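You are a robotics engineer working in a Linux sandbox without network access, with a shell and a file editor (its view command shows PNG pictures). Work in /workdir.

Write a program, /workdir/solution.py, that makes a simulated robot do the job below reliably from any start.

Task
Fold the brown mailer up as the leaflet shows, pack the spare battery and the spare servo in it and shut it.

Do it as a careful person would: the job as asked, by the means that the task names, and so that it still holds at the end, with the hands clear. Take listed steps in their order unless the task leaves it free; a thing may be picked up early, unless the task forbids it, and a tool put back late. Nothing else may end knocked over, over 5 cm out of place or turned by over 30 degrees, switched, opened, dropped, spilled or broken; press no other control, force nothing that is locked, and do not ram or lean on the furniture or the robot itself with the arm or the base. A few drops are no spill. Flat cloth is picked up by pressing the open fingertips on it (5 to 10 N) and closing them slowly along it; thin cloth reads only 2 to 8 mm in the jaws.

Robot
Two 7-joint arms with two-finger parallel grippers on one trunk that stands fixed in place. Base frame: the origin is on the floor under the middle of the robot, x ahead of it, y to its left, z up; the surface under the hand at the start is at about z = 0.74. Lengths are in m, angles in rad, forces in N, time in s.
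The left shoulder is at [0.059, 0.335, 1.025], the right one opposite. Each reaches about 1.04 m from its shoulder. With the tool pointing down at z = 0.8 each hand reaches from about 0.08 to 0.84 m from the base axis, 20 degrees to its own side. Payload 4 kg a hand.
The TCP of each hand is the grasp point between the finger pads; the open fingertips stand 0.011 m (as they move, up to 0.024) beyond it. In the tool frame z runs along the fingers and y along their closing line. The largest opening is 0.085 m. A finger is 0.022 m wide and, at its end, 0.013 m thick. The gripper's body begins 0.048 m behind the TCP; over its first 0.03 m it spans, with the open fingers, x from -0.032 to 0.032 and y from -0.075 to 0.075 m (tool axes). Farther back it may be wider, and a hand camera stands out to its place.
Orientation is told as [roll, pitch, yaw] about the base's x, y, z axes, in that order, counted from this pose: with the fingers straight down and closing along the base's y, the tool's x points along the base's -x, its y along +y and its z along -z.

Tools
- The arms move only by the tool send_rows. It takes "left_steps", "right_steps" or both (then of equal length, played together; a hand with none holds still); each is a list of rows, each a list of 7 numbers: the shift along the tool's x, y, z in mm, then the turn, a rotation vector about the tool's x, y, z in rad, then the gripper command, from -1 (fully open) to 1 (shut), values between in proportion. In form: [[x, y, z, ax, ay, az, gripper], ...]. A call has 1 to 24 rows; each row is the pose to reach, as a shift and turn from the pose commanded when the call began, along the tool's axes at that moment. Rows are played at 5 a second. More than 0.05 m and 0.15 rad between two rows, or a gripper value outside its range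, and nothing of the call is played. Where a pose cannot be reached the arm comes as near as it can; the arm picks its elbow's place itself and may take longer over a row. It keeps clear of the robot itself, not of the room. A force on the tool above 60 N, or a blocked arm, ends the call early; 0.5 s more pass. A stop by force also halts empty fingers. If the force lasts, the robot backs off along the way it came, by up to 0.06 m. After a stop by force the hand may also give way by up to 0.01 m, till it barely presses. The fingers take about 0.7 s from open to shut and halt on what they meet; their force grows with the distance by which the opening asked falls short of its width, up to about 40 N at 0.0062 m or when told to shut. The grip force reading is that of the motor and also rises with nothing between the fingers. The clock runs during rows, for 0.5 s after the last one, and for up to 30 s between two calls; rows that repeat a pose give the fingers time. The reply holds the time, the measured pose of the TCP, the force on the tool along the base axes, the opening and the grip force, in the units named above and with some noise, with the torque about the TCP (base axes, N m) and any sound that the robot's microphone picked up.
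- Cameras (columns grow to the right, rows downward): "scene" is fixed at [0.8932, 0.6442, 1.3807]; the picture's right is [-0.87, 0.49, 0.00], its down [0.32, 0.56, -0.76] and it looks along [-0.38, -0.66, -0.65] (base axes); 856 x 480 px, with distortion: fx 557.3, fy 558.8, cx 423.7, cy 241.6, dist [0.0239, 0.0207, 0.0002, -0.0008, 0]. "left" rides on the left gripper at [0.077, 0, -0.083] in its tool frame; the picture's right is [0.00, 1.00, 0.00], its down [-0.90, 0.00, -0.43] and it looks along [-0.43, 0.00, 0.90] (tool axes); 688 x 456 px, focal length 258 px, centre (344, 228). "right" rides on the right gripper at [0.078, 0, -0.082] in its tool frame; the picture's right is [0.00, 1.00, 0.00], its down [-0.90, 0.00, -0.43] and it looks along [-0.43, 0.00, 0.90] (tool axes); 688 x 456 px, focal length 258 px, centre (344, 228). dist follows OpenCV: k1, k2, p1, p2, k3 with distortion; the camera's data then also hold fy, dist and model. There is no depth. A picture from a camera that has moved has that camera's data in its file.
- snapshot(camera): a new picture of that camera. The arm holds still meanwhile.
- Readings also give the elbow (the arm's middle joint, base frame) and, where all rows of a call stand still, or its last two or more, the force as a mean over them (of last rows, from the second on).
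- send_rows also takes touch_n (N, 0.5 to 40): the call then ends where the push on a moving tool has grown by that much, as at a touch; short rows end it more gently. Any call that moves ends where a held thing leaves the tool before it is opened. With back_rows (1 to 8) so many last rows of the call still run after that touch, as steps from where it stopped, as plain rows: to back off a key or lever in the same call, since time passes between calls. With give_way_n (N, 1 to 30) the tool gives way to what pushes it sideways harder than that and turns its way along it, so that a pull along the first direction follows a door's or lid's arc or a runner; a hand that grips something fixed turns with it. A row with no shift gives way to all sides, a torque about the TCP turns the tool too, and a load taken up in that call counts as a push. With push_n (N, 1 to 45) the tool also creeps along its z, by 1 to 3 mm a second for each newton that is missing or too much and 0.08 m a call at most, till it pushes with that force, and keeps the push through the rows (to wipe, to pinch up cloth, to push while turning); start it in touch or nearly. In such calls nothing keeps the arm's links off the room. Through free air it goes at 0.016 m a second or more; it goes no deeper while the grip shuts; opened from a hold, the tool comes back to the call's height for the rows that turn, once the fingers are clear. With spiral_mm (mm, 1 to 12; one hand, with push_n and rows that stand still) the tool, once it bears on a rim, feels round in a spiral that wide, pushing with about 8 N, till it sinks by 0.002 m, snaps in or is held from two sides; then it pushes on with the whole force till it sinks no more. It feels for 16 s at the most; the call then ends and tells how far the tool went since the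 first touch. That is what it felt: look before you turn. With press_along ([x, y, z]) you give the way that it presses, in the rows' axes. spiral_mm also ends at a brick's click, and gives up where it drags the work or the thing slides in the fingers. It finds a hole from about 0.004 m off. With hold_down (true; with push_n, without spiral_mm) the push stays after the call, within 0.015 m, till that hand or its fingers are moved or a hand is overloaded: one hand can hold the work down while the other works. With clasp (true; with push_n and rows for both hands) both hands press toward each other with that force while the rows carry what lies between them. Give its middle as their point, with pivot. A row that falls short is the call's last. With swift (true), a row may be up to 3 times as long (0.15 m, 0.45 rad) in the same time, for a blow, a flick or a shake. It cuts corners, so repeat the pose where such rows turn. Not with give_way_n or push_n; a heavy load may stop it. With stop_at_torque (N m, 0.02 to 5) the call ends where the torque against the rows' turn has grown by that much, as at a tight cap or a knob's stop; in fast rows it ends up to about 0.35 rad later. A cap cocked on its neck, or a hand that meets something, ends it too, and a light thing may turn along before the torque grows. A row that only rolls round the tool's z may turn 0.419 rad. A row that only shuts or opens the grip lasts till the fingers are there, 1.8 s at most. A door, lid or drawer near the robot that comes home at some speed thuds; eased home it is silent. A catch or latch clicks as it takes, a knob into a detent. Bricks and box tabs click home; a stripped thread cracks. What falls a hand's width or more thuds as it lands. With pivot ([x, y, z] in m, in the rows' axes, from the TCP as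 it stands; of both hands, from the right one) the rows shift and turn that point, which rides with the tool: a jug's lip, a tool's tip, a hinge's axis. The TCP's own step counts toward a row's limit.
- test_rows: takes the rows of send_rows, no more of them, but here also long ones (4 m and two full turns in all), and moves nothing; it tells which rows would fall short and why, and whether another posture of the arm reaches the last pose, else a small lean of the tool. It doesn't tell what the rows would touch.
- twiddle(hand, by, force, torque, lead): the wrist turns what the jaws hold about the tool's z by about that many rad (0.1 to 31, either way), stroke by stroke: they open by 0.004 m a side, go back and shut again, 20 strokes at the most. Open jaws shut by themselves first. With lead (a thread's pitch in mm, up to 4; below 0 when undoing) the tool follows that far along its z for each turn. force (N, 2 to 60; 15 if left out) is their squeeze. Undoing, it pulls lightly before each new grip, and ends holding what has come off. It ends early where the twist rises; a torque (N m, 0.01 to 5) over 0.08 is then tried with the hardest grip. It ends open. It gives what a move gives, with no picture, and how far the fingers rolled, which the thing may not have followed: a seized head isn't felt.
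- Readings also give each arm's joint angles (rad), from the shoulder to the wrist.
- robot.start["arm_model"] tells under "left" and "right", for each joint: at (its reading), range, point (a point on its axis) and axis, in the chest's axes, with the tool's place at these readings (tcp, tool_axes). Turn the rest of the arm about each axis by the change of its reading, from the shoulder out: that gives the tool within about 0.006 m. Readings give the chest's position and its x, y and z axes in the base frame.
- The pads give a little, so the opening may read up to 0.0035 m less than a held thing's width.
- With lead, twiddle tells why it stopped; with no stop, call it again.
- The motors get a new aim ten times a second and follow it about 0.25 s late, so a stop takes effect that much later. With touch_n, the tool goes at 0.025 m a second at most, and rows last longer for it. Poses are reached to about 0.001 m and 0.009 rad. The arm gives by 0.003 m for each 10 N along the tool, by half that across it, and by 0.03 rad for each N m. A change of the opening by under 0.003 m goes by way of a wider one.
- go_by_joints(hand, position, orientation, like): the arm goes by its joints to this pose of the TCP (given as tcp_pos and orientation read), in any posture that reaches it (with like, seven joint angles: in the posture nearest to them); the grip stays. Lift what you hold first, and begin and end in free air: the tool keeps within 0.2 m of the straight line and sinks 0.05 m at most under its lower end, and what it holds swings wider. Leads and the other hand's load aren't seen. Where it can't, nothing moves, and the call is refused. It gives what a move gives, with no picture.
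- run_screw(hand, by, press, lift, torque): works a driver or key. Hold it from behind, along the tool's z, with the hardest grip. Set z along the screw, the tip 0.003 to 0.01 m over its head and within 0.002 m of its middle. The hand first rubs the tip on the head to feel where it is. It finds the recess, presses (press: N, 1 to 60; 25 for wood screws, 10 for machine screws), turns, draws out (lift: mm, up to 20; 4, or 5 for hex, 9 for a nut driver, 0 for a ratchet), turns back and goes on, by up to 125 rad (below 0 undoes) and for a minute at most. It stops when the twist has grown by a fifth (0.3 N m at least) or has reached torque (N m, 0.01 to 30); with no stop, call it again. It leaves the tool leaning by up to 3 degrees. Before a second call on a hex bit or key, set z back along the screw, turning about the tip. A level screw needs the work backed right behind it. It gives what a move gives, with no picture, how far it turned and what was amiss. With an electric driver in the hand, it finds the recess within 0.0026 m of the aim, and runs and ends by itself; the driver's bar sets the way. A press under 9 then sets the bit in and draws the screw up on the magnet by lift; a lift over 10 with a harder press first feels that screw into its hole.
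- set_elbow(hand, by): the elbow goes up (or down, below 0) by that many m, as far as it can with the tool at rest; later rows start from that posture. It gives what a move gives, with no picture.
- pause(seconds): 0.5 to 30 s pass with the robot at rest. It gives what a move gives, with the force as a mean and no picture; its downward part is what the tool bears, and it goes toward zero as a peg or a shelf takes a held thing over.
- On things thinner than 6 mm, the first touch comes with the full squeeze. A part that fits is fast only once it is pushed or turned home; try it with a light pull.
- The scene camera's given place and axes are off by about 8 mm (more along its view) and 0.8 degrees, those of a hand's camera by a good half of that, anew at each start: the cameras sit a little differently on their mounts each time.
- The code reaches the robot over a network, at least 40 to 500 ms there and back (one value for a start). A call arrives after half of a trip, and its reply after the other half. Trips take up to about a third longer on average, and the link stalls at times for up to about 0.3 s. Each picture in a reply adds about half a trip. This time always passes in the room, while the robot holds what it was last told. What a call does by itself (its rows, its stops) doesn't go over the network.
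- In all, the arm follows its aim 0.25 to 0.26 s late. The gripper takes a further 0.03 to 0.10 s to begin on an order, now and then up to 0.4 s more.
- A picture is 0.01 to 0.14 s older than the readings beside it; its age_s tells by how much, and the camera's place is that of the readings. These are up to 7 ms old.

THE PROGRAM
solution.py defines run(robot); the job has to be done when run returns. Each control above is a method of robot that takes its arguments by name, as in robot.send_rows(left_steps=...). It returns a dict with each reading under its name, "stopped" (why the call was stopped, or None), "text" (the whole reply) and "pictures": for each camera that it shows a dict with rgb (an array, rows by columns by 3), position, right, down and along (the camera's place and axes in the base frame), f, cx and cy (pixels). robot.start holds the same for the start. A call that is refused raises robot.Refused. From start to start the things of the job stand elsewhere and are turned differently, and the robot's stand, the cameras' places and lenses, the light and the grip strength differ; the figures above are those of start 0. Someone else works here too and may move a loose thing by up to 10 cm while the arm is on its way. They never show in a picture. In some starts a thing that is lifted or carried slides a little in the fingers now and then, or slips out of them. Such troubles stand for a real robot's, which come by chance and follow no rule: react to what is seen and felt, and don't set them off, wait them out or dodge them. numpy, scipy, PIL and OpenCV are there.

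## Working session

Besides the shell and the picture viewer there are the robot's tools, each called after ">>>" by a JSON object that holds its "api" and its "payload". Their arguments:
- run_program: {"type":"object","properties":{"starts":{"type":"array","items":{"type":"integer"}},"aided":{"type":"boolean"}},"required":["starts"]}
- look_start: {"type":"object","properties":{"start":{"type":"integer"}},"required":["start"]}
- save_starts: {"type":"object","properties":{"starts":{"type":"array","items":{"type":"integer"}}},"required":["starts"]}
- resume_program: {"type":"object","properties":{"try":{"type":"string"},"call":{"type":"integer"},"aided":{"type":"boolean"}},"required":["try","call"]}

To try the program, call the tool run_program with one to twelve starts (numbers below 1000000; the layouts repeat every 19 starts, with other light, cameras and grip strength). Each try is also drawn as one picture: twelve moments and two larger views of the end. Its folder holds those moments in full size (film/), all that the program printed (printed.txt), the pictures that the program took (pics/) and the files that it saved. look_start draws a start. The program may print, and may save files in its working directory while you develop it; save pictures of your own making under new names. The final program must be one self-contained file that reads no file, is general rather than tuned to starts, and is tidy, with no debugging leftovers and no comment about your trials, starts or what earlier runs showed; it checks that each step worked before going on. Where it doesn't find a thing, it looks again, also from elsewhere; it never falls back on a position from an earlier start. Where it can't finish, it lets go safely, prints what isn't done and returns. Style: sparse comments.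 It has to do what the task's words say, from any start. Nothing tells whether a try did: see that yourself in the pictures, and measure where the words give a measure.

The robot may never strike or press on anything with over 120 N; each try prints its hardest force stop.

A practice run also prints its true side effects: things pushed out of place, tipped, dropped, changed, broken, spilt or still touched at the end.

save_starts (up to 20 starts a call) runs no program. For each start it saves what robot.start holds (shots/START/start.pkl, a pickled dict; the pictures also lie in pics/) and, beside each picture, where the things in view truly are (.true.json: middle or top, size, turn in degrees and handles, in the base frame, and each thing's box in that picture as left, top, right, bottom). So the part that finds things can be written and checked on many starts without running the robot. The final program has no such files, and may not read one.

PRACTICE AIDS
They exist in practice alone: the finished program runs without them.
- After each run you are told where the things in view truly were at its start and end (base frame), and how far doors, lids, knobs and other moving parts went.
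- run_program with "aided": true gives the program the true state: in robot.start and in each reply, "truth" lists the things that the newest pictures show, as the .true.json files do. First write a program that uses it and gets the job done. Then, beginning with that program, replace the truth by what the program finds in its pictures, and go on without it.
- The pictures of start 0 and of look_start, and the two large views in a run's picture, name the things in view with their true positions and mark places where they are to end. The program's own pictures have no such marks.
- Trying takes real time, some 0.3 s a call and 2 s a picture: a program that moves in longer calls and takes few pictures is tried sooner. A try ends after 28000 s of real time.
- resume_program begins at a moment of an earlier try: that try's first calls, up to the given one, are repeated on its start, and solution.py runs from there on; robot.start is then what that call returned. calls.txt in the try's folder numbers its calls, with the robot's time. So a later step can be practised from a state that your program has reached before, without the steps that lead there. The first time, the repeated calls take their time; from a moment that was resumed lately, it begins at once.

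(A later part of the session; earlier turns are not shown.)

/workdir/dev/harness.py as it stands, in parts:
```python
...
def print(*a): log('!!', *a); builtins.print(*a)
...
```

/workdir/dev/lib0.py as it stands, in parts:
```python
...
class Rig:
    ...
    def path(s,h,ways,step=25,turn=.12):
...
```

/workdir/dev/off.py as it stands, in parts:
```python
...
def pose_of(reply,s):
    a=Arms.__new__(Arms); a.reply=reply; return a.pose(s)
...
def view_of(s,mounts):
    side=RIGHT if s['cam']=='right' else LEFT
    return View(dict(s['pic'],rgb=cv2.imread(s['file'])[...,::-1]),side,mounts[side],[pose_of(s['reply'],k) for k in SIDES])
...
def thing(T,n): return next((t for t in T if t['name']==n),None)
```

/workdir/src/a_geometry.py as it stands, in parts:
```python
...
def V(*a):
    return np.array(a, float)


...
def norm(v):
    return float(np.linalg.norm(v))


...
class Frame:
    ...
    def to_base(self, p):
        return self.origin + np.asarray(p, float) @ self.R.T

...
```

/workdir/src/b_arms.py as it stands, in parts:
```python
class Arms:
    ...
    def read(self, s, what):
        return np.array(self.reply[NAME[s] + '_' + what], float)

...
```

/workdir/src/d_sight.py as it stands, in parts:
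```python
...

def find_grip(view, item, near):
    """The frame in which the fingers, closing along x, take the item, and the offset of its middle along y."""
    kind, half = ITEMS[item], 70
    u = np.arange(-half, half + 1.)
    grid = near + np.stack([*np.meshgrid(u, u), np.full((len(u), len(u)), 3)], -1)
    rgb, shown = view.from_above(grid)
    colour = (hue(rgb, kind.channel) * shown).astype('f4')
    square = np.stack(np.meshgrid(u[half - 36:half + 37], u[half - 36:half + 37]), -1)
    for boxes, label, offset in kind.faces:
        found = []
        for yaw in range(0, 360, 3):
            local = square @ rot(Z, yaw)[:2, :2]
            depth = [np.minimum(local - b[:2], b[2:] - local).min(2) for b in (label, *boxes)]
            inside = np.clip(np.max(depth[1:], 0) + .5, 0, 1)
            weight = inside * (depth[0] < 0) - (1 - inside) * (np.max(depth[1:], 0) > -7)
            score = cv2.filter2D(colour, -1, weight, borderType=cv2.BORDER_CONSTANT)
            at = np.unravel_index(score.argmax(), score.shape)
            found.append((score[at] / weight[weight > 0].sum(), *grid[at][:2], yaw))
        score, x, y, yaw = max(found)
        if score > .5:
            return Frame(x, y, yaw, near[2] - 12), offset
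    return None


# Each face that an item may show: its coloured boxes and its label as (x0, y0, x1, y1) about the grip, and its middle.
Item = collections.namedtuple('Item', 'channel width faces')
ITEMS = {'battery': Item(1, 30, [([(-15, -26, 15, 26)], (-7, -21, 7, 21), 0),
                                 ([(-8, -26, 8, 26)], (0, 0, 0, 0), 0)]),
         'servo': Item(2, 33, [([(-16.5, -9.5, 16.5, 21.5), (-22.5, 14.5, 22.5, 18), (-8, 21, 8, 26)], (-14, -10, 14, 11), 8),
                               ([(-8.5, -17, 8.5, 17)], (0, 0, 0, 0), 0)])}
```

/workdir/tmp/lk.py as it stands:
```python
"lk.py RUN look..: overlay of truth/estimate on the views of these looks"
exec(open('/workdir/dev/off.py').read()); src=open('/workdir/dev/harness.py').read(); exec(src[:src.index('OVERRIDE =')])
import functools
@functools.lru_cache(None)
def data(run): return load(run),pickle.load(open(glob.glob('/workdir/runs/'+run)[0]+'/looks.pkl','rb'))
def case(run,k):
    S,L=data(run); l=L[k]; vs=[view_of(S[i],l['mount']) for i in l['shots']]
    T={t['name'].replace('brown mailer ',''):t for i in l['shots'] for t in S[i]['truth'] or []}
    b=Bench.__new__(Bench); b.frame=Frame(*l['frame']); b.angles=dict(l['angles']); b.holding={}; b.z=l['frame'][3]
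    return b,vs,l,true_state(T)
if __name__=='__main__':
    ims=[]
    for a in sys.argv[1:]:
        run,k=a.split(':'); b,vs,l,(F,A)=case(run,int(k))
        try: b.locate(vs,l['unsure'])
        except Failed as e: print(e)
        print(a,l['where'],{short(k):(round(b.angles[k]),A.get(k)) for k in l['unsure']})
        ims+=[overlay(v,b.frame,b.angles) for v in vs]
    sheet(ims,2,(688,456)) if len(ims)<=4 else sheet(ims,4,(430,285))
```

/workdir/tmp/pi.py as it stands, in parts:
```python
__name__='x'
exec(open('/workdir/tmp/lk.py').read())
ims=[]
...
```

View /workdir/tmp/a.png

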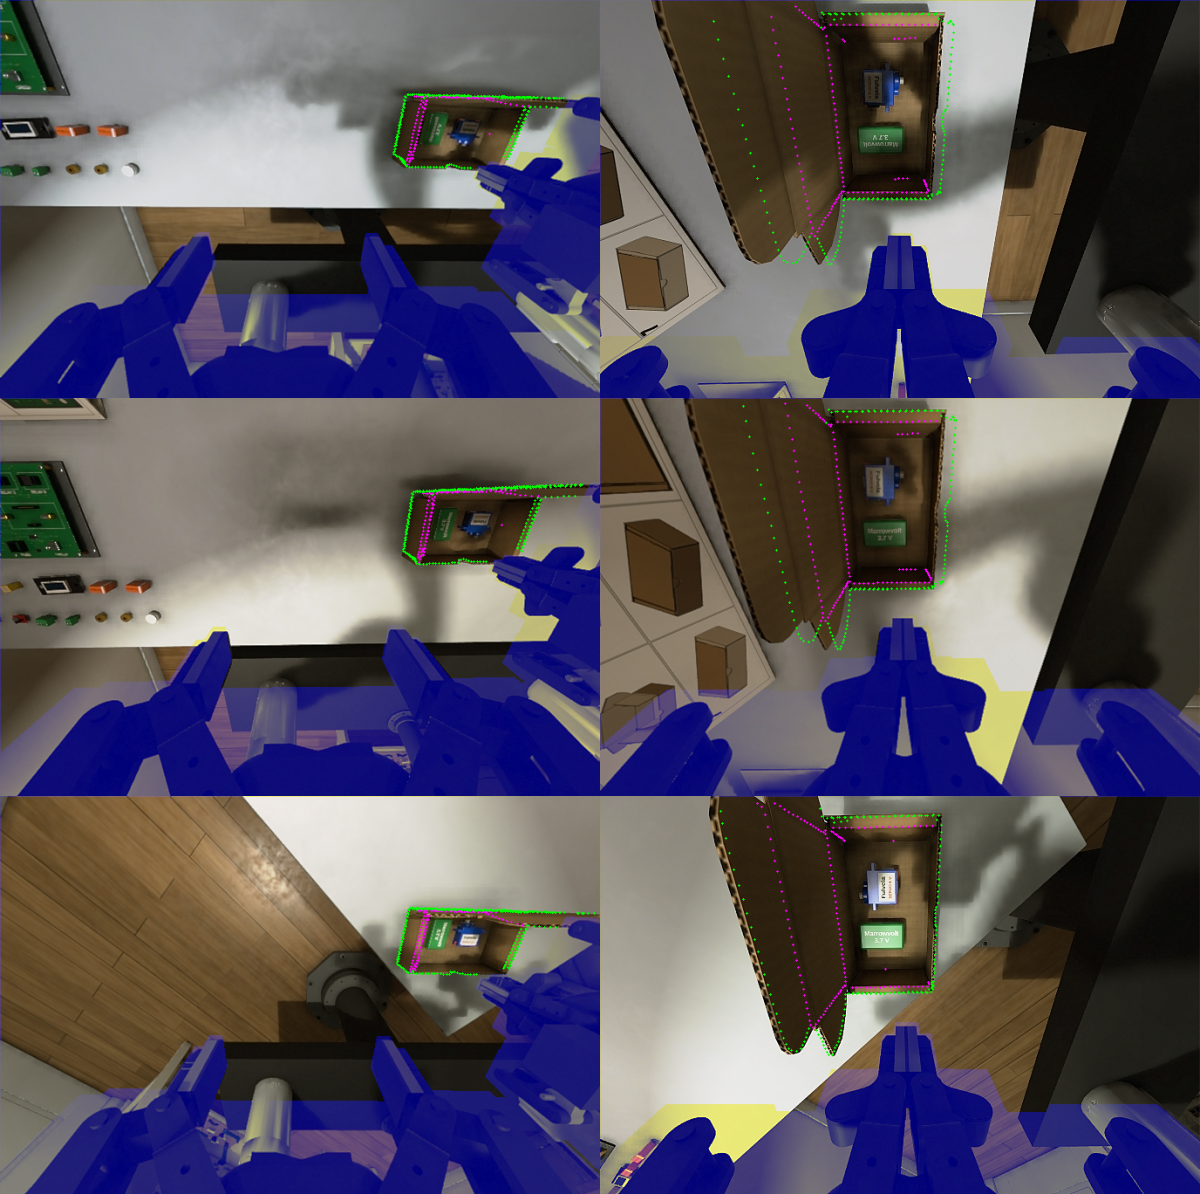

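```bash
cd /workdir; cat > tmp/ig.py <<'E'
__name__='x'
exec(open('/workdir/tmp/lk.py').read())
s=open('/workdir/src/d_sight.py').read(); s=s[s.index('def find_grip'):s.index('# Each face')].replace("        if score > .5:","        SC.append(score)\n        if score > .5:"); exec(s)
out=[]; ims=[]
for d in sorted(glob.glob('/workdir/runs/'+sys.argv[1])):
    run=os.path.basename(d); S,L=data(run); used={i for l in L for i in l['shots']}; M=L[-1]['mount']
    for i,sh in enumerate(S):
        if i<6 or i in used: continue
        v=view_of(sh,M)
        for item in ITEMS:
            t=thing(sh['truth'],'spare '+item)
            if not t: continue
            c=V(*t['centre'])*1000; tip=pose_of(sh['reply'],v.side)[0]
            if norm((c-tip)[:2])>95: continue
            SC=[]; r=find_grip(v,item,V(*c[:2]+(9,-7),c[2]+3)); e=r and norm((r[0].to_base((0,r[1],0))-c)[:2])
            out.append((round(SC[0],2),item,run[4:],i,e and round(e,1),sh['tag'][:7]))
for item in ITEMS:
    o=sorted(x for x in out if x[1]==item); print(item,len(o),'median',o[len(o)//2][0],'max err',max(x[4] or 0 for x in o))
    for x in o[:5]: print('  ',*x)
E
python3 tmp/ig.py '061*'
```

```text
battery 53 median 0.96 max err 1.4
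   0.73 battery start55 15 1.4 the fro
   0.76 battery start55 10 1.0 the fro
   0.86 battery start46 104 1.0 packing
   0.87 battery start48 10 0.0 the fro
   0.89 battery start39 110 1.4 packing
servo 47 median 0.73 max err 13.2
   0.45 servo start38 117 None packing
   0.45 servo start50 13 13.2 the fro
   0.47 servo start49 10 10.0 the fro
   0.52 servo start42 10 4.1 the fro
   0.54 servo start50 104 2.4 packing
```

```bash
cd /workdir; ls; wc -l src/*.py; cat b.sh r.sh; cat src/a_geometry.py src/b_arms.py
```

```text
__pycache__
b.sh
dev
mk.sh
pics
r.sh
runs
shots
solution.py
src
start0
tmp
  155 src/a_geometry.py
  178 src/b_arms.py
  111 src/c_blank.py
  239 src/d_sight.py
  122 src/e_table.py
  104 src/f_poses.py
  165 src/g_bench.py
  463 src/h_job.py
 1537 total
#!/bin/bash
cd /workdir; F=""; for n in "$@"; do F="$F dev/$n.py"; done; cat src/*.py $F > solution.py; python3 -m py_compile solution.py && python3 -m pyflakes solution.py 2>/dev/null
#!/bin/bash
# r.sh [-r RUN STAGE] ["python statements"]: build the dev program
cd /workdir; : > dev/opt.py
if [ "$1" = -r ]; then read n st < runs/$2/state$3.txt; echo "STATE = '$st'" >> dev/opt.py; echo "resume $2 call $n"; shift 3; fi
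echo "$1" >> dev/opt.py; ./b.sh probe harness opt
"""Folds the brown mailer, packs the battery and the servo in it and shuts it.

Lengths are in mm and angles in degrees. The mailer's frame has its origin under the middle
of its floor, x to the right and y toward the lid. A side is +1 for right and -1 for left,
for the hands as for the flaps. A pose is (TCP position, tool axes, finger gap).
"""
import collections
import itertools
import re

import cv2
import numpy as np
from scipy.spatial.transform import Rotation

X, Y, Z = np.eye(3)
RIGHT, LEFT = SIDES = 1, -1
NAME = {RIGHT: 'right', LEFT: 'left'}
DOWN = np.diag([-1., 1., -1.])
TIP = np.array([(i * x, j * y, z) for x, y, z in ((11, 6.5, 0), (7.5, 13, -6)) for i in SIDES for j in SIDES])


class Failed(Exception):
    pass


def check(condition, trouble):
    if not condition:
        raise Failed(trouble)


def V(*a):
    return np.array(a, float)


def cosd(a):
    return np.cos(np.radians(a))


def sind(a):
    return np.sin(np.radians(a))


def wrap(a):
    return (a + 180) % 360 - 180


def norm(v):
    return float(np.linalg.norm(v))


def unit(v):
    return np.asarray(v, float) / norm(v)


def rotvec(v):
    return cv2.Rodrigues(np.asarray(v, float))[0]


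def rot(axis, a):
    return rotvec(unit(axis) * np.radians(a))


def turn_of(R):
    return Rotation.from_matrix(R).as_rotvec()


def sweep(a, b, step):
    return list(np.linspace(a, b, int(np.ceil(abs(b - a) / step)) + 1))


def keyed(keys, step):
    """Keyframes filled in so that their first three numbers change by small steps."""
    keys = np.array(keys, float)
    out = [keys[0]]
    for a, b in zip(keys, keys[1:]):
        n = int(max(1, np.ceil(np.abs(b - a)[:3].sum() / step)))
        out += [a + (b - a) * k / n for k in range(1, n + 1)]
    return out


class Frame:
    def __init__(self, x, y, yaw, z):
        self.origin, self.yaw, self.R = V(x, y, z), yaw, rot(Z, yaw)

    def to_base(self, p):
        return self.origin + np.asarray(p, float) @ self.R.T

    def from_base(self, p):
        return (p - self.origin) @ self.R

    def pose(self, pose):
        return self.to_base(pose[0]), self.R @ pose[1], pose[2]

    def moved(self, dx, dy, dyaw=0, dz=0):
        return Frame(self.origin[0] + dx, self.origin[1] + dy, self.yaw + dyaw, self.origin[2] + dz)

    def apart(self, other):
        """How far a point 120 mm from the middle may be from its place in the other frame."""
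        return norm(self.origin - other.origin) + 2.1 * abs(wrap(self.yaw - other.yaw))


def hand(heading, lean_x=0, lean_y=0, side=RIGHT):
    """Tool axes with the camera's side at this heading and the wrist leaning toward +x, +y; mirrored for LEFT."""
    if side == LEFT:
        heading, lean_x = 180 - heading, -lean_x
    return rotvec(np.radians([-lean_y, lean_x, 0])) @ rot(Z, heading - 180) @ DOWN


def heading_and_lean(R):
    axis = np.cross(Z, -R[:, 2])
    lean = axis * np.arctan2(norm(axis), -R[2, 2]) / max(norm(axis), 1e-9)
    x = rotvec(-lean) @ R[:, 0]
    return np.degrees(np.arctan2(x[1], x[0])), lean


def tip_length(gap):
    return float(np.interp(gap, [0, 10, 20, 40, 60, 85], [24, 24.3, 24.1, 22.5, 19, 11]))


def put(tip, R, gap=0, at=(0, 0)):
    """The pose that brings the point `at` of the fingertips' plane to `tip`."""
    return np.array(tip, float) - R @ V(at[0], at[1], tip_length(gap)), R, gap


def shifted(pose, *by):
    return pose[0] + V(*by), pose[1], pose[2]


def opened(pose, gap):
    return pose[0], pose[1], gap


def hand_boxes(gap):
    """The hand's bulk: the corners of boxes in tool axes."""
    t, g = tip_length(gap), gap / 2
    finger = [(11, g, g + 6.5, t - 37.5, t), (7.5, g + 6.5, g + 13, t - 39, t - 6), (13.5, g + 1, g + 31, t - 58, t - 39),
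              (19.5, max(2, g - 12), g + 16, -60, t - 45), (19.5, 42, 75, -98, -36)]
    boxes = [((-x, s * y0, z0), (x, s * y1, z1)) for s in SIDES for x, y0, y1, z0, z1 in finger]
    boxes += [((-32, -42, -100), (32, 42, -48)), ((-44, -44, -330), (44, 44, -100)),
              ((36, -15, -128), (101, 15, -82)), ((36, -46, -195), (88, 46, -150))]
    return np.array([list(itertools.product(*zip(*box))) for box in boxes], float)


def hand_points(pose):
    p, R, gap = pose
    boxes, shares = hand_boxes(gap), np.array(list(itertools.product(np.linspace(0, 1, 4), repeat=3)))
    return (boxes[:, :1] + shares * (boxes[:, -1:] - boxes[:, :1])).reshape(-1, 3) @ R.T + p


def clearance(pose, points):
    """How far the points keep from the hand; below 0 if some are inside it."""
    boxes, local = hand_boxes(pose[2]), ((points - pose[0]) @ pose[1])[:, None]
    return np.maximum(boxes.min(1) - local, local - boxes.max(1)).max(2).min(initial=100)


class Arms:
    WRIST = 311
    EASY_POSTURE = [-.2, .4, -.5, 1.4, .2, 1.4, -.3]

    def __init__(self, robot):
        self.robot, self.reply, self.heard = robot, robot.start, ''
        chest, models = V(*robot.start['chest position']), robot.start['arm_model']
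        self.shoulder = {s: (chest + models[NAME[s]]['point'][1]) * 1000 for s in SIDES}
        self.aim = {s: self.pose(s) for s in SIDES}

    def call(self, tool, **arguments):
        reply = getattr(self.robot, tool)(**arguments)
        self.heard += ''.join(re.findall(r'^heard.*', reply['text'], re.M))
        if tool != 'snapshot':
            self.reply = reply
        return reply

    def read(self, s, what):
        return np.array(self.reply[NAME[s] + '_' + what], float)

    def force(self, s):
        return self.read(s, 'ft_force')

    def gap(self, s):
        return float(self.read(s, 'finger_gap')) * 1000

    def pose(self, s):
        R = Rotation.from_euler('xyz', self.read(s, 'orientation')).as_matrix() @ DOWN
        return self.read(s, 'tcp_pos') * 1000, R, min(85, self.gap(s))

    def tip(self, s):
        p, R, gap = self.pose(s)
        return p + R[:, 2] * tip_length(gap)

    def sync(self, s):
        self.aim[s] = opened(self.pose(s), self.aim[s][2])

    def wait(self, seconds):
        self.call('pause', seconds=seconds)

    def to_wrist(self, s, p, R):
        return p - self.WRIST * R[:, 2] - self.shoulder[s]

    def stretch(self, s, p, R=DOWN):
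        return np.linalg.norm(self.to_wrist(s, p, R), axis=-1)

    def twist(self, s, pose):
        """The hand's heading, counted from the way that its arm points: about the angle of its last joint."""
        x, y, _ = self.to_wrist(s, *pose[:2])
        return wrap(s * (heading_and_lean(pose[1])[0] - np.degrees(np.arctan2(y, x))) - 20) + 20

    def rest(self, s):
        return V(430, -s * 270, 1050), hand(0), 85

    def flipped(self, s):
        return abs(self.read(s, 'joint angles')[[0, 2, 4]]).max() > 2.1

    def unwind(self, s):
        """Rises and goes to the rest pose by the joints, in a posture that is far from their ends."""
        p, R, gap = self.rest(s)
        self.play({s: [shifted(self.aim[s], 0, 0, max(0, p[2] - 30 - self.aim[s][0][2]))]}, 40)
        orientation = Rotation.from_matrix(R @ DOWN).as_euler('xyz').tolist()
        self.call('go_by_joints', hand=NAME[s], position=(p / 1000).tolist(), orientation=orientation, like=self.EASY_POSTURE)
        self.sync(s)

    def raise_elbow(self, s):
        """Brings back an elbow that has drifted far to either side."""
        axis = unit(self.to_wrist(s, *self.aim[s][:2]))
        up, arm = unit(Z - axis * axis[2]), self.read(s, 'elbow') * 1000 - self.shoulder[s]
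        high, out = arm @ up, arm @ np.cross(axis, up) * s
        swivel = np.degrees(np.arctan2(out, high))
        if not -25 < swivel < 50:
            by = (np.hypot(out, high) * cosd(np.clip(swivel, 0, 25)) - high) * up[2]
            self.call('set_elbow', hand=NAME[s], by=float(by) / 1000)

    def fill(self, paths, step):
        """Rows for the hands in step with each other; a shorter path waits at its end."""
        rows, last = {s: [] for s in paths}, {s: self.aim[s] for s in paths}
        for i in range(max(map(len, paths.values()))):
            goal = {s: path[min(i, len(path) - 1)] for s, path in paths.items()}
            turn = {s: turn_of(last[s][1].T @ goal[s][1]) for s in paths}
            n = int(max(max(norm(goal[s][0] - last[s][0]) / step, norm(turn[s]) / .14) for s in paths)) + 1
            for s, k in itertools.product(paths, np.arange(1, n + 1) / n):
                (p0, R0, g0), (p1, _, g1) = last[s], goal[s]
                rows[s].append((p0 + (p1 - p0) * k, R0 @ rotvec(turn[s] * k), g0 + (g1 - g0) * k))
            last = goal
        return rows

    def steps(self, rows):
        return {NAME[s] + '_steps': [[*map(float, self.aim[s][1].T @ (p - self.aim[s][0])),
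                                      *map(float, turn_of(self.aim[s][1].T @ R)), float(np.clip(1 - gap / 42.5, -1, 1))]
                                     for p, R, gap in path] for s, path in rows.items()}

    def play(self, paths, step=25, **options):
        """Runs the hands through their poses; returns why it ended early, if it did."""
        rows = self.fill(paths, step)
        while any(rows.values()):
            batch = {s: path[:24] for s, path in rows.items()}
            self.call('send_rows', **self.steps(batch), **options)
            text, stopped = self.reply['text'], self.reply['stopped']
            self.aim.update({s: path[-1] for s, path in batch.items()})
            stopped = stopped or next((why for why in ('out of reach', 'as much as was asked') if why in text), None)
            if stopped or 'push_n' in options:
                for s in rows:
                    self.sync(s)
            if stopped and ('held thing left' not in stopped or options):
                return stopped
            if stopped:
                done = max(1, int(re.search(r'row (\d+)', stopped).group(1)) - 1)
                rest = {s: path[done:] or path[-1:] for s, path in rows.items()}
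                rows = self.fill(rest, 48)
            else:
                rows = {s: path[24:] for s, path in rows.items()}
        return None

    def glide(self, s, goal, top):
        """Up to `top`, across while turning the way that the last joint allows, and down to the goal."""
        (p0, R0, g0), (p1, R1, g1) = self.aim[s], goal
        (a0, lean0), (a1, lean1) = heading_and_lean(R0), heading_and_lean(R1)
        twist, q = self.twist(s, self.aim[s]), np.degrees(self.read(s, 'joint angles'))
        if abs(q[4]) < 90:
            twist += 360 * round((q[6] + q[4] * cosd(q[5]) - twist) / 360)
        turn = wrap(a1 - a0) + 360 * round((s * (self.twist(s, goal) - twist) - wrap(a1 - a0)) / 360)
        lowest, highest = max(top, min(p0[2], p1[2])), max(top, p0[2], p1[2])
        n = int(max(norm((p1 - p0)[:2]) / 42, (abs(np.radians(turn)) + norm(lean1 - lean0)) / .135)) + 1
        across = []
        for k in np.linspace(0, 1, n + 1):
            p, R = V(*(p0 + (p1 - p0) * k)[:2], highest), rotvec(lean0 + (lean1 - lean0) * k) @ hand(a0 + turn * k)
            while self.stretch(s, p, R) > 700 and p[2] > lowest + 5:
                p[2] -= 5
            across.append((p, R, g0 + (g1 - g0) * k))
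        return ([(V(*p0[:2], z), R0, g0) for z in sweep(p0[2], across[0][0][2], 42)[1:]] + across[1:]
                + [(V(*p1[:2], z), R1, g1) for z in sweep(across[-1][0][2], p1[2], 35)[1:]])

    def room(self, plan):
        """How near the hands come to each other, up to a safe distance, if these paths are played in turn."""
        poses, least = dict(self.aim), 40
        for paths in plan:
            for k in range(max(map(len, paths.values()))):
                poses.update({s: path[min(k, len(path) - 1)] for s, path in paths.items()})
                least = min(least, clearance(poses[RIGHT], hand_points(poses[LEFT])))
        return least

    def reach(self, goals, top=0, again=True):
        """Moves through free air: both hands at once, or one after the other if that keeps them farther apart."""
        paths = {s: self.glide(s, goal, top) for s, goal in goals.items()}
        plans = [[paths]] + [[{s: paths[s]}, {-s: paths[-s]}] for s in paths if -s in paths]
        for paths in max(plans, key=self.room):
            stopped = self.play(paths, 48)
            if stopped == 'out of reach' and again:
                for s in [s for s in paths if f'{NAME[s]} hand out of reach' in self.reply['text']]:
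                    self.unwind(s)
                return self.reach(goals, top, False)
            check(not stopped, f'a hand did not get to its place ({stopped})')
        for s in goals:
            self.raise_elbow(s)

    def bear(self, s, force, shift=None):
        """Pushes straight down and keeps that push while the other hand works."""
        path = [self.aim[s]] * 8 if shift is None else [shifted(self.aim[s], *shift * k) for k in (.5, 1, 1, 1)]
        self.play({s: path}, push_n=force, hold_down=True, press_along=(-Z @ self.aim[s][1]).tolist())

    def lift(self, *sides, by=60, gap=None):
        """Takes the load off, opens if asked to, and rises."""
        paths = {}
        for s in sides:
            load = self.force(s) * (norm(self.force(s)) > 3)
            free = shifted(self.aim[s], *load * V(.8, .8, .4))
            paths[s] = [shifted(self.aim[s], *load * V(.4, .4, .2)), free, free]
            if gap is not None:
                free = opened(free, gap)
                paths[s] += [free, free]
            paths[s] += [shifted(free, 0, 0, z) for z in (4, 12, by)]
        self.play(paths)
        for s in sides:
            self.sync(s)
```

```bash
cd /workdir; cat src/c_blank.py src/d_sight.py
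```

```text
def arc(x, y, radius, a, b):
    return [(x + radius * cosd(k), y + radius * sind(k)) for k in np.linspace(a, b, 5)]


def cut_panels():
    """name: (parent, point on the crease, its direction, outline) in the flat blank."""
    def both(half):
        return half + [(-x, y) for x, y in half[::-1]]

    panels = {'floor': (None, (0, 0), (1, 0), both([(78.3, -46.5), (78.3, 46.5)])),
              'front': ('floor', (0, -46.5), (-1, 0), both(arc(0, -98.5, 10, 90, 0) + [(75, -98.5), (75, -46.5)])),
              'back': ('floor', (0, 46.5), (1, 0), both([(75, 46.5), (75, 99.6)])),
              'lid': ('back', (0, 99.6), (1, 0), both([(67.3, 99.6), (67.3, 189.1)])),
              'tuck': ('lid', (0, 189.1), (1, 0), both([(62, 189.1)] + arc(40, 213.5, 22, 0, 90)))}
    ear = [(75, 49), (113, 49), (117, 53), (117, 81.5), (92, 96.5), (75, 97.5)]
    paired = {'front ear': ('front', 75, [(x, -y) for x, y in ear[::-1]]),
              'back ear': ('back', 75, ear),
              'outer': ('floor', 78.3, [(78.3, -48), (131.3, -48), (131.3, 48), (78.3, 48)]),
              'top': ('outer', 131.3, [(131.3, -44), (138.2, -44), (138.2, 44), (131.3, 44)]),
              'inner': ('top', 138.2, [(138.2, -44), (189, -41), (189, -9), (191.5, -8), (191.5, 8), (189, 9),
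                                       (189, 41), (138.2, 44)]),
              'wing': ('lid', 67.3, [(67.3, 102), (76, 104), (85, 109), (94, 117), (102, 127), (111.3, 143),
                                     (111.3, 167), (67.3, 182)])}
    for s, (name, (parent, x, outline)) in itertools.product(SIDES, paired.items()):
        panels[name, s] = ((parent, s) if parent in paired else parent, (s * x, 0), (0, -s),
                           [(s * a, b) for a, b in outline[::s]])
    return panels


class Blank:
    """The card as panels 3 mm thick, hinged at half their thickness."""
    PANELS = cut_panels()
    NAMES = list(PANELS)

    def __init__(self):
        self.label = np.full((1000, 1000), -1, 'i2')
        self.moves = np.eye(len(self.NAMES), dtype=bool)
        self.parent, rim = [], []
        for k, (parent, _, _, outline) in enumerate(self.PANELS.values()):
            self.parent.append(self.NAMES.index(parent) if parent else 0)
            self.moves[k] |= self.moves[self.parent[k]]
            corners = np.array(outline)
            cv2.fillPoly(self.label, [np.round(corners * 2 + 500).astype('i4')], k)
            for a, b in zip(corners, np.roll(corners, -1, 0)):
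                n = int(norm(b - a) / 5 + .3)
                rim += [(*(a + (b - a) * (i + .5) / n), 1.5, *unit(b - a), 0, k) for i in range(n)]
        rim = np.array(rim)
        self.points, self.along, self.owner = rim[:, :3], rim[:, 3:6], rim[:, 6].astype(int)
        self.outward = np.cross(self.along, Z)
        self.pivots = np.array([(*p[1], 1.5) for p in self.PANELS.values()])
        self.axes = np.array([(*p[2], 0.) for p in self.PANELS.values()])

    def fold(self, angles):
        """Each panel's rotation and shift from its place in the flat blank."""
        R, t = [np.eye(3)], [np.zeros(3)]
        for k, name in enumerate(self.NAMES[1:], 1):
            up = self.parent[k]
            R.append(R[up] @ rotvec(self.axes[k] * np.radians(angles.get(name, 0))))
            t.append(R[up] @ self.pivots[k] + t[up] - R[k] @ self.pivots[k])
        return np.array(R), np.array(t)

    def beyond(self, creases):
        """Which panels turn with any of these creases."""
        return self.moves[:, [self.NAMES.index(name) for name in creases]].any(1)

    def first_hit(self, R, t, eye, points):
        """Where the rays from the eye through the points meet card, as a share of the way to the points."""
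        e = np.einsum('kj,kji->ki', eye - t, R)[:, None]
        d = (points - eye) @ R
        share = (1.5 - e[..., 2]) / np.where(abs(d[..., 2]) < 1e-6, 1e-6, d[..., 2])
        u, v = np.clip((e[..., :2] + share[..., None] * d[..., :2]) * 2 + 500.5, 0, 999).astype(int).transpose(2, 0, 1)
        hit = (self.label[v, u] == np.arange(len(R))[:, None]) & (share > 0)
        return np.where(hit, share, np.inf).min(0)

    def edges(self, angles, eye, panels=None):
        """Panel edges in sight of the eye: points, outward directions, panels and whether no card is behind."""
        R, t = self.fold(angles)
        pick = slice(None) if panels is None else panels[self.owner]
        owner = self.owner[pick]
        middle, along, outward = (np.einsum('nij,nj->ni', R[owner], v[pick]) for v in (self.points, self.along, self.outward))
        middle, normal = middle + t[owner], R[owner][:, :, 2]
        ray = middle - eye
        distance = np.linalg.norm(ray, axis=1)
        across = np.cross(ray, along)
        length = np.linalg.norm(across, axis=1)
        across *= (np.sign((across * outward).sum(1)) / (length + 1e-9))[:, None]
        near, outer = -np.sign((ray * normal).sum(1)), np.sign((across * normal).sum(1))
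        points = middle + normal * (1.5 * (near + RIM_SHARE * (outer - near)))[:, None]
        seen = (self.first_hit(R, t, eye, points) > 1 - 4 / distance) & (length > .3 * distance)
        beyond = np.min([self.first_hit(R, t, eye, points + across * (1.5 + distance * k)[:, None]) for k in (.008, .02)], 0)
        seen &= beyond > 1 + 4 / distance
        return points[seen], across[seen], owner[seen], np.isinf(beyond[seen])

    def levers(self, angles, points, owner, creases):
        """How the points move for a degree at each of these creases."""
        R, t = self.fold(angles)
        return [np.radians(np.cross(R[k] @ self.axes[k], points - R[k] @ self.pivots[k] - t[k]))
                * self.moves[owner, k][:, None] for k in creases]

    def filling(self, angles, step=4):
        """Points all over the card."""
        R, t = self.fold(angles)
        v, u = np.array(np.nonzero(self.label[::2 * step, ::2 * step] >= 0)) * 2 * step
        owner, points = self.label[v, u], np.c_[u / 2 - 250, v / 2 - 250, np.full(len(u), 1.5)]
        return np.einsum('nij,nj->ni', R[owner], points) + t[owner]


RIM_SHARE = .5
BLANK = Blank()


def sample(image, uv):
    uv = np.asarray(uv, 'f4')
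    return cv2.remap(image, uv[..., 0], uv[..., 1], cv2.INTER_LINEAR, borderMode=cv2.BORDER_REPLICATE)


def blur(image, sigma):
    return cv2.GaussianBlur(image, (0, 0), sigma)


def warmth(rgb):
    return np.log((rgb[..., 0] + 5) / (rgb[..., 2] + 5))


class View:
    """A hand camera's picture. `mount` is that camera's shared correction: shift and turn in its own axes."""

    def __init__(self, picture, side, mount, hands):
        self.rgb = np.asarray(picture['rgb'], 'f4')
        self.side, self.mount = side, mount
        self.f, self.centre = picture['f'], V(picture['cx'], picture['cy']) - .5
        self.given = V(*picture['position']) * 1000, rotvec(turn_of(np.array([picture[k] for k in ('right', 'down', 'along')]).T))
        self.update()
        covered = np.zeros(self.rgb.shape[:2], 'u1')
        for p, R, gap in hands:
            for box in hand_boxes(gap) @ R.T + p:
                uv, depth = self.project(np.linspace(box[::2], box[1::2], 9).reshape(-1, 3))
                if (depth > 12).sum() > 2:
                    cv2.fillConvexPoly(covered, cv2.convexHull(np.round(uv[depth > 12]).astype('i4')), 1)
        covered[[0, -1]], covered[:, [0, -1]] = 1, 1
        self.room = cv2.distanceTransform(1 - covered, cv2.DIST_L2, 3)

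    def update(self):
        p, R = self.given
        self.eye, self.axes = p + R @ self.mount[:3], R @ rotvec(np.radians(self.mount[3:]))

    def project(self, points):
        q = (points - self.eye) @ self.axes
        return self.centre + self.f * q[..., :2] / np.maximum(q[..., 2:], 1), q[..., 2]

    def cast(self, uv, z):
        ray = np.c_[(uv - self.centre) / self.f, np.ones(len(uv))] @ self.axes.T
        return self.eye + ray * ((z - self.eye[2]) / ray[:, 2])[:, None]

    def from_above(self, grid):
        """The picture's colours at these points of the room, and where it shows them."""
        uv, depth = self.project(grid)
        return sample(self.rgb, uv), (sample(self.room, uv) > 4) & (depth > 20)

    def edges(self, frame, angles, panels=None):
        points, across, owner, free = BLANK.edges(angles, frame.from_base(self.eye), panels)
        if not len(points):
            return points, across, owner, free, np.zeros((0, 2)), np.zeros((0, 2))
        uv, depth = self.project(frame.to_base(points))
        normal = self.project(frame.to_base(points + across))[0] - uv
        normal /= np.linalg.norm(normal, axis=1)[:, None] + 1e-9
        shown = (sample(self.room, uv[None])[0] > 5) & (depth > 25)
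        return tuple(v[shown] for v in (points, across, owner, free, uv, normal))

    def profiles(self, uv, normal, span):
        """The colours across each edge point, and how much the card's colour fades at each pixel on the way."""
        line = uv[:, None] + normal[:, None] * np.arange(-span - 3, span + 4)[:, None]
        tangent = (normal[:, ::-1] * (1, -1))[:, None]
        rgb = np.mean([sample(self.rgb, line + tangent * k) for k in (-2, -1, 0, 1, 2)], 0)
        warm, n = warmth(rgb), 2 * span + 1
        step = sum(warm[:, k:k + n] - warm[:, 6 - k:6 - k + n] for k in range(3)) / 3
        return rgb, step * (sample(self.room, line)[:, 3:-3] > 2)

    def support(self, frame, angles, panels):
        """By how much the edges of these panels that the picture bears out outnumber the others."""
        _, _, _, free, uv, normal = self.edges(frame, angles, panels)
        if not len(uv):
            return 0
        rgb, step = self.profiles(uv, normal, 2)
        light = np.log(rgb.sum(2) + 15)
        line = np.minimum(abs(light[:, 4:-2] - light[:, 2:-4]).max(1) / .2, 1)
        outline = np.clip((step * (.6, .9, 1, .9, .6)).max(1) / np.maximum(step.max(1), .4), 0, 1)
        card = warmth(rgb[:, :3]).mean(1) > .3
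        return (card * np.where(free, np.maximum(outline, .5 * line), .8 * line) - .45).sum()

    def find_outline(self, uv, normal, span):
        """How many pixels along its normal each point lies from a step out of card colour, and if there is one."""
        (rgb, step), rows = self.profiles(uv, normal, span), np.arange(len(uv))
        best = (np.minimum(step, .5 + step / 5) * (1 - .4 * np.linspace(-1, 1, 2 * span + 1) ** 2)).argmax(1)
        near = rgb[rows[:, None], best[:, None] + np.arange(7)]
        card = near[..., 0] - near[..., 2] * (near[:, 5:, 0].sum(1) / (near[:, 5:, 2].sum(1) + 1))[:, None]
        fall = np.maximum(-np.diff(card), 0) ** 2 + 1e-6
        return best - span + fall @ (np.arange(6) - 2.5) / fall.sum(1), step[rows, best] > .25


def fit(views, frame, angles, spread, panels=None, spans=(14, 8, 5, 3, 3), calibrate=False):
    """Lays the model's outline on the pictures. `spread` tells how far each crease may be from its given angle.

    Returns the frame, the angles and the share of the outline that was found where the model has it.
    """
    creases = [BLANK.NAMES.index(name) for name in spread]
    mounts = {v.side: v.mount for v in views} if calibrate else {}
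    prior = 1 / V(30, 30, 10, *spread.values(), *[5, 5, 5, .6, .6, .6] * len(mounts)) ** 2
    n, angles, share = 3 + len(creases), dict(angles), 0
    change = np.r_[np.zeros(n), np.ravel(list(mounts.values()))]
    for span in spans:
        rows, misses, total = [], [], 0
        for view in views:
            points, across, owner, free, uv, normal = view.edges(frame, angles, panels)
            if not free.any():
                continue
            points, across, owner, uv, normal = (v[free] for v in (points, across, owner, uv, normal))
            miss, found = view.find_outline(uv, normal, span)
            world, out = frame.to_base(points), across @ frame.R.T
            J = np.zeros((len(points), len(prior)))
            J[:, :2] = out[:, :2]
            J[:, 2:n] = np.transpose([(lever * across).sum(1) for lever in
                                      [np.radians(np.cross(Z, points))] + BLANK.levers(angles, points, owner, creases)])
            if calibrate:
                k = n + 6 * list(mounts).index(view.side)
                J[:, k:k + 6] = -np.c_[out @ view.axes, np.radians(np.cross(world - view.eye, out)) @ view.axes]
            rows.append((J * np.linalg.norm(view.project(world + out)[0] - uv, axis=1)[:, None])[found])
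            misses.append(miss[found])
            total += len(points)
        if not total:
            break
        J, miss, step = np.vstack(rows), np.concatenate(misses), np.zeros(len(prior))
        for scale in span * V(1, .7, .5, .35, .25, .25):
            weight = .1 / (1 + ((miss - J @ step) / scale) ** 2) ** 2
            step = np.linalg.solve(J.T * weight @ J + np.diag(prior), J.T @ (weight * miss) - prior * change)
        change += step
        frame = frame.moved(*step[:3])
        angles.update({name: angles.get(name, 0) + d for name, d in zip(spread, step[3:])})
        for mount, d in zip(mounts.values(), step[n:].reshape(-1, 6)):
            mount += d
        for view in views:
            view.update()
        share = (abs(miss - J @ step) < 1.5).sum() / max(total, 60)
    return frame, angles, share


def table_grid(z, cell):
    return np.stack([*np.meshgrid(np.arange(60., 1000, cell), np.arange(-560., 700, cell), indexing='ij'),
                     np.full((len(range(60, 1000, cell)), len(range(-560, 700, cell))), z)], -1)


def find_blank(views, z):
    """Searches the whole table for the flat blank's outline."""
    cell, half = 4, 64
    grid = table_grid(z, cell)
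    slope, count = np.zeros((2, *grid.shape[:2]), 'f4'), 0
    for view in views:
        rgb, shown = view.from_above(grid)
        step = np.array(np.gradient(blur(warmth(rgb), 1.5)))
        slope += step / np.maximum(np.hypot(*step), .12) * cv2.erode(shown.astype('u1'), np.ones((5, 5)))
        count = count + shown
    slope /= np.maximum(count, 1)
    points, across, _, free = BLANK.edges({}, V(0, 50, 1e4))
    found = []
    for yaw in range(-180, 180, 4):
        R = rot(Z, yaw)
        i, j = np.round(points[free] @ R.T / cell + half).astype(int).T[:2]
        kernel = np.zeros((2, 2 * half + 1, 2 * half + 1), 'f4')
        kernel[:, i, j] = -(across[free] @ R.T).T[:2]
        score = sum(cv2.filter2D(s, -1, k, borderType=cv2.BORDER_CONSTANT) for s, k in zip(slope, kernel))
        at = np.unravel_index(score.argmax(), score.shape)
        found.append((score[at] / free.sum(), *grid[at][:2], yaw))
    score, x, y, yaw = max(found)
    return Frame(x, y, yaw, z), score


def search(views, frame, angles, panels):
    """Searches round the mailer's last place for the outline of these panels."""
    shifts = np.array([(x, y, 0) for x in range(-120, 121, 6) for y in range(-120, 121, 6)])
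    slopes = []
    for view in views:
        slope = np.dstack(np.gradient(blur(warmth(view.rgb), 3))[::-1])
        slopes.append(slope / np.maximum(np.linalg.norm(slope, axis=2), .04)[..., None] * (view.room > 5)[..., None])
    found = []
    for turn in range(-48, 49, 4):
        turned, score = frame.moved(0, 0, turn), np.zeros(len(shifts))
        for view, slope in zip(views, slopes):
            points, across, _, free = BLANK.edges(angles, turned.from_base(view.eye), panels)
            points, across = turned.to_base(points[free][::2]), across[free][::2] @ turned.R.T
            if len(points):
                normal = view.project(points + across)[0] - view.project(points)[0]
                normal /= np.linalg.norm(normal, axis=1)[:, None] + 1e-9
                score -= (sample(slope, view.project(points + shifts[:, None])[0]) * normal).sum((1, 2))
        found.append((score.max(), *shifts[score.argmax(), :2], turn))
    return frame.moved(*max(found)[1:])


def hue(rgb, channel):
    """From 0 to 1: how far this colour channel stands out above the other two."""
    tone = np.log(rgb + 10)
    return np.clip((tone[..., channel] - np.delete(tone, channel, -1).max(-1) - .1) / .2, 0, 1)


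def find_item(views, item, frame):
    """Searches the whole table for a patch of the item's colour and size."""
    grid = table_grid(frame.origin[2] + 12, 4)
    total, count = 0, 0
    for view in views:
        rgb, shown = view.from_above(grid)
        total, count = total + hue(rgb, ITEMS[item].channel) * shown, count + shown
    radius = np.hypot(*np.mgrid[-48:49:4, -48:49:4])
    middle, ring = radius < 22, (radius > 38) & (radius < 49)
    score = cv2.filter2D((total / np.maximum(count, 1)).astype('f4'), -1, middle / middle.sum() - 4 * ring / ring.sum())
    score -= np.maximum(np.linalg.norm(grid - frame.origin, axis=2) - 400, 0) / 300
    at = np.unravel_index(score.argmax(), score.shape)
    return grid[at] if score[at] > .15 else None


def find_grip(view, item, near):
    """The frame in which the fingers, closing along x, take the item, and the offset of its middle along y."""
    kind, half = ITEMS[item], 70
    u = np.arange(-half, half + 1.)
    grid = near + np.stack([*np.meshgrid(u, u), np.full((len(u), len(u)), 3)], -1)
    rgb, shown = view.from_above(grid)
    colour = (hue(rgb, kind.channel) * shown).astype('f4')
    square = np.stack(np.meshgrid(u[half - 36:half + 37], u[half - 36:half + 37]), -1)
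    for boxes, label, offset in kind.faces:
        found = []
        for yaw in range(0, 360, 3):
            local = square @ rot(Z, yaw)[:2, :2]
            depth = [np.minimum(local - b[:2], b[2:] - local).min(2) for b in (label, *boxes)]
            inside = np.clip(np.max(depth[1:], 0) + .5, 0, 1)
            weight = inside * (depth[0] < 0) - (1 - inside) * (np.max(depth[1:], 0) > -7)
            score = cv2.filter2D(colour, -1, weight, borderType=cv2.BORDER_CONSTANT)
            at = np.unravel_index(score.argmax(), score.shape)
            found.append((score[at] / weight[weight > 0].sum(), *grid[at][:2], yaw))
        score, x, y, yaw = max(found)
        if score > .5:
            return Frame(x, y, yaw, near[2] - 12), offset
    return None


# Each face that an item may show: its coloured boxes and its label as (x0, y0, x1, y1) about the grip, and its middle.
Item = collections.namedtuple('Item', 'channel width faces')
ITEMS = {'battery': Item(1, 30, [([(-15, -26, 15, 26)], (-7, -21, 7, 21), 0),
                                 ([(-8, -26, 8, 26)], (0, 0, 0, 0), 0)]),
         'servo': Item(2, 33, [([(-16.5, -9.5, 16.5, 21.5), (-22.5, 14.5, 22.5, 18), (-8, 21, 8, 26)], (-14, -10, 14, 11), 8),
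                               ([(-8.5, -17, 8.5, 17)], (0, 0, 0, 0), 0)])}
```

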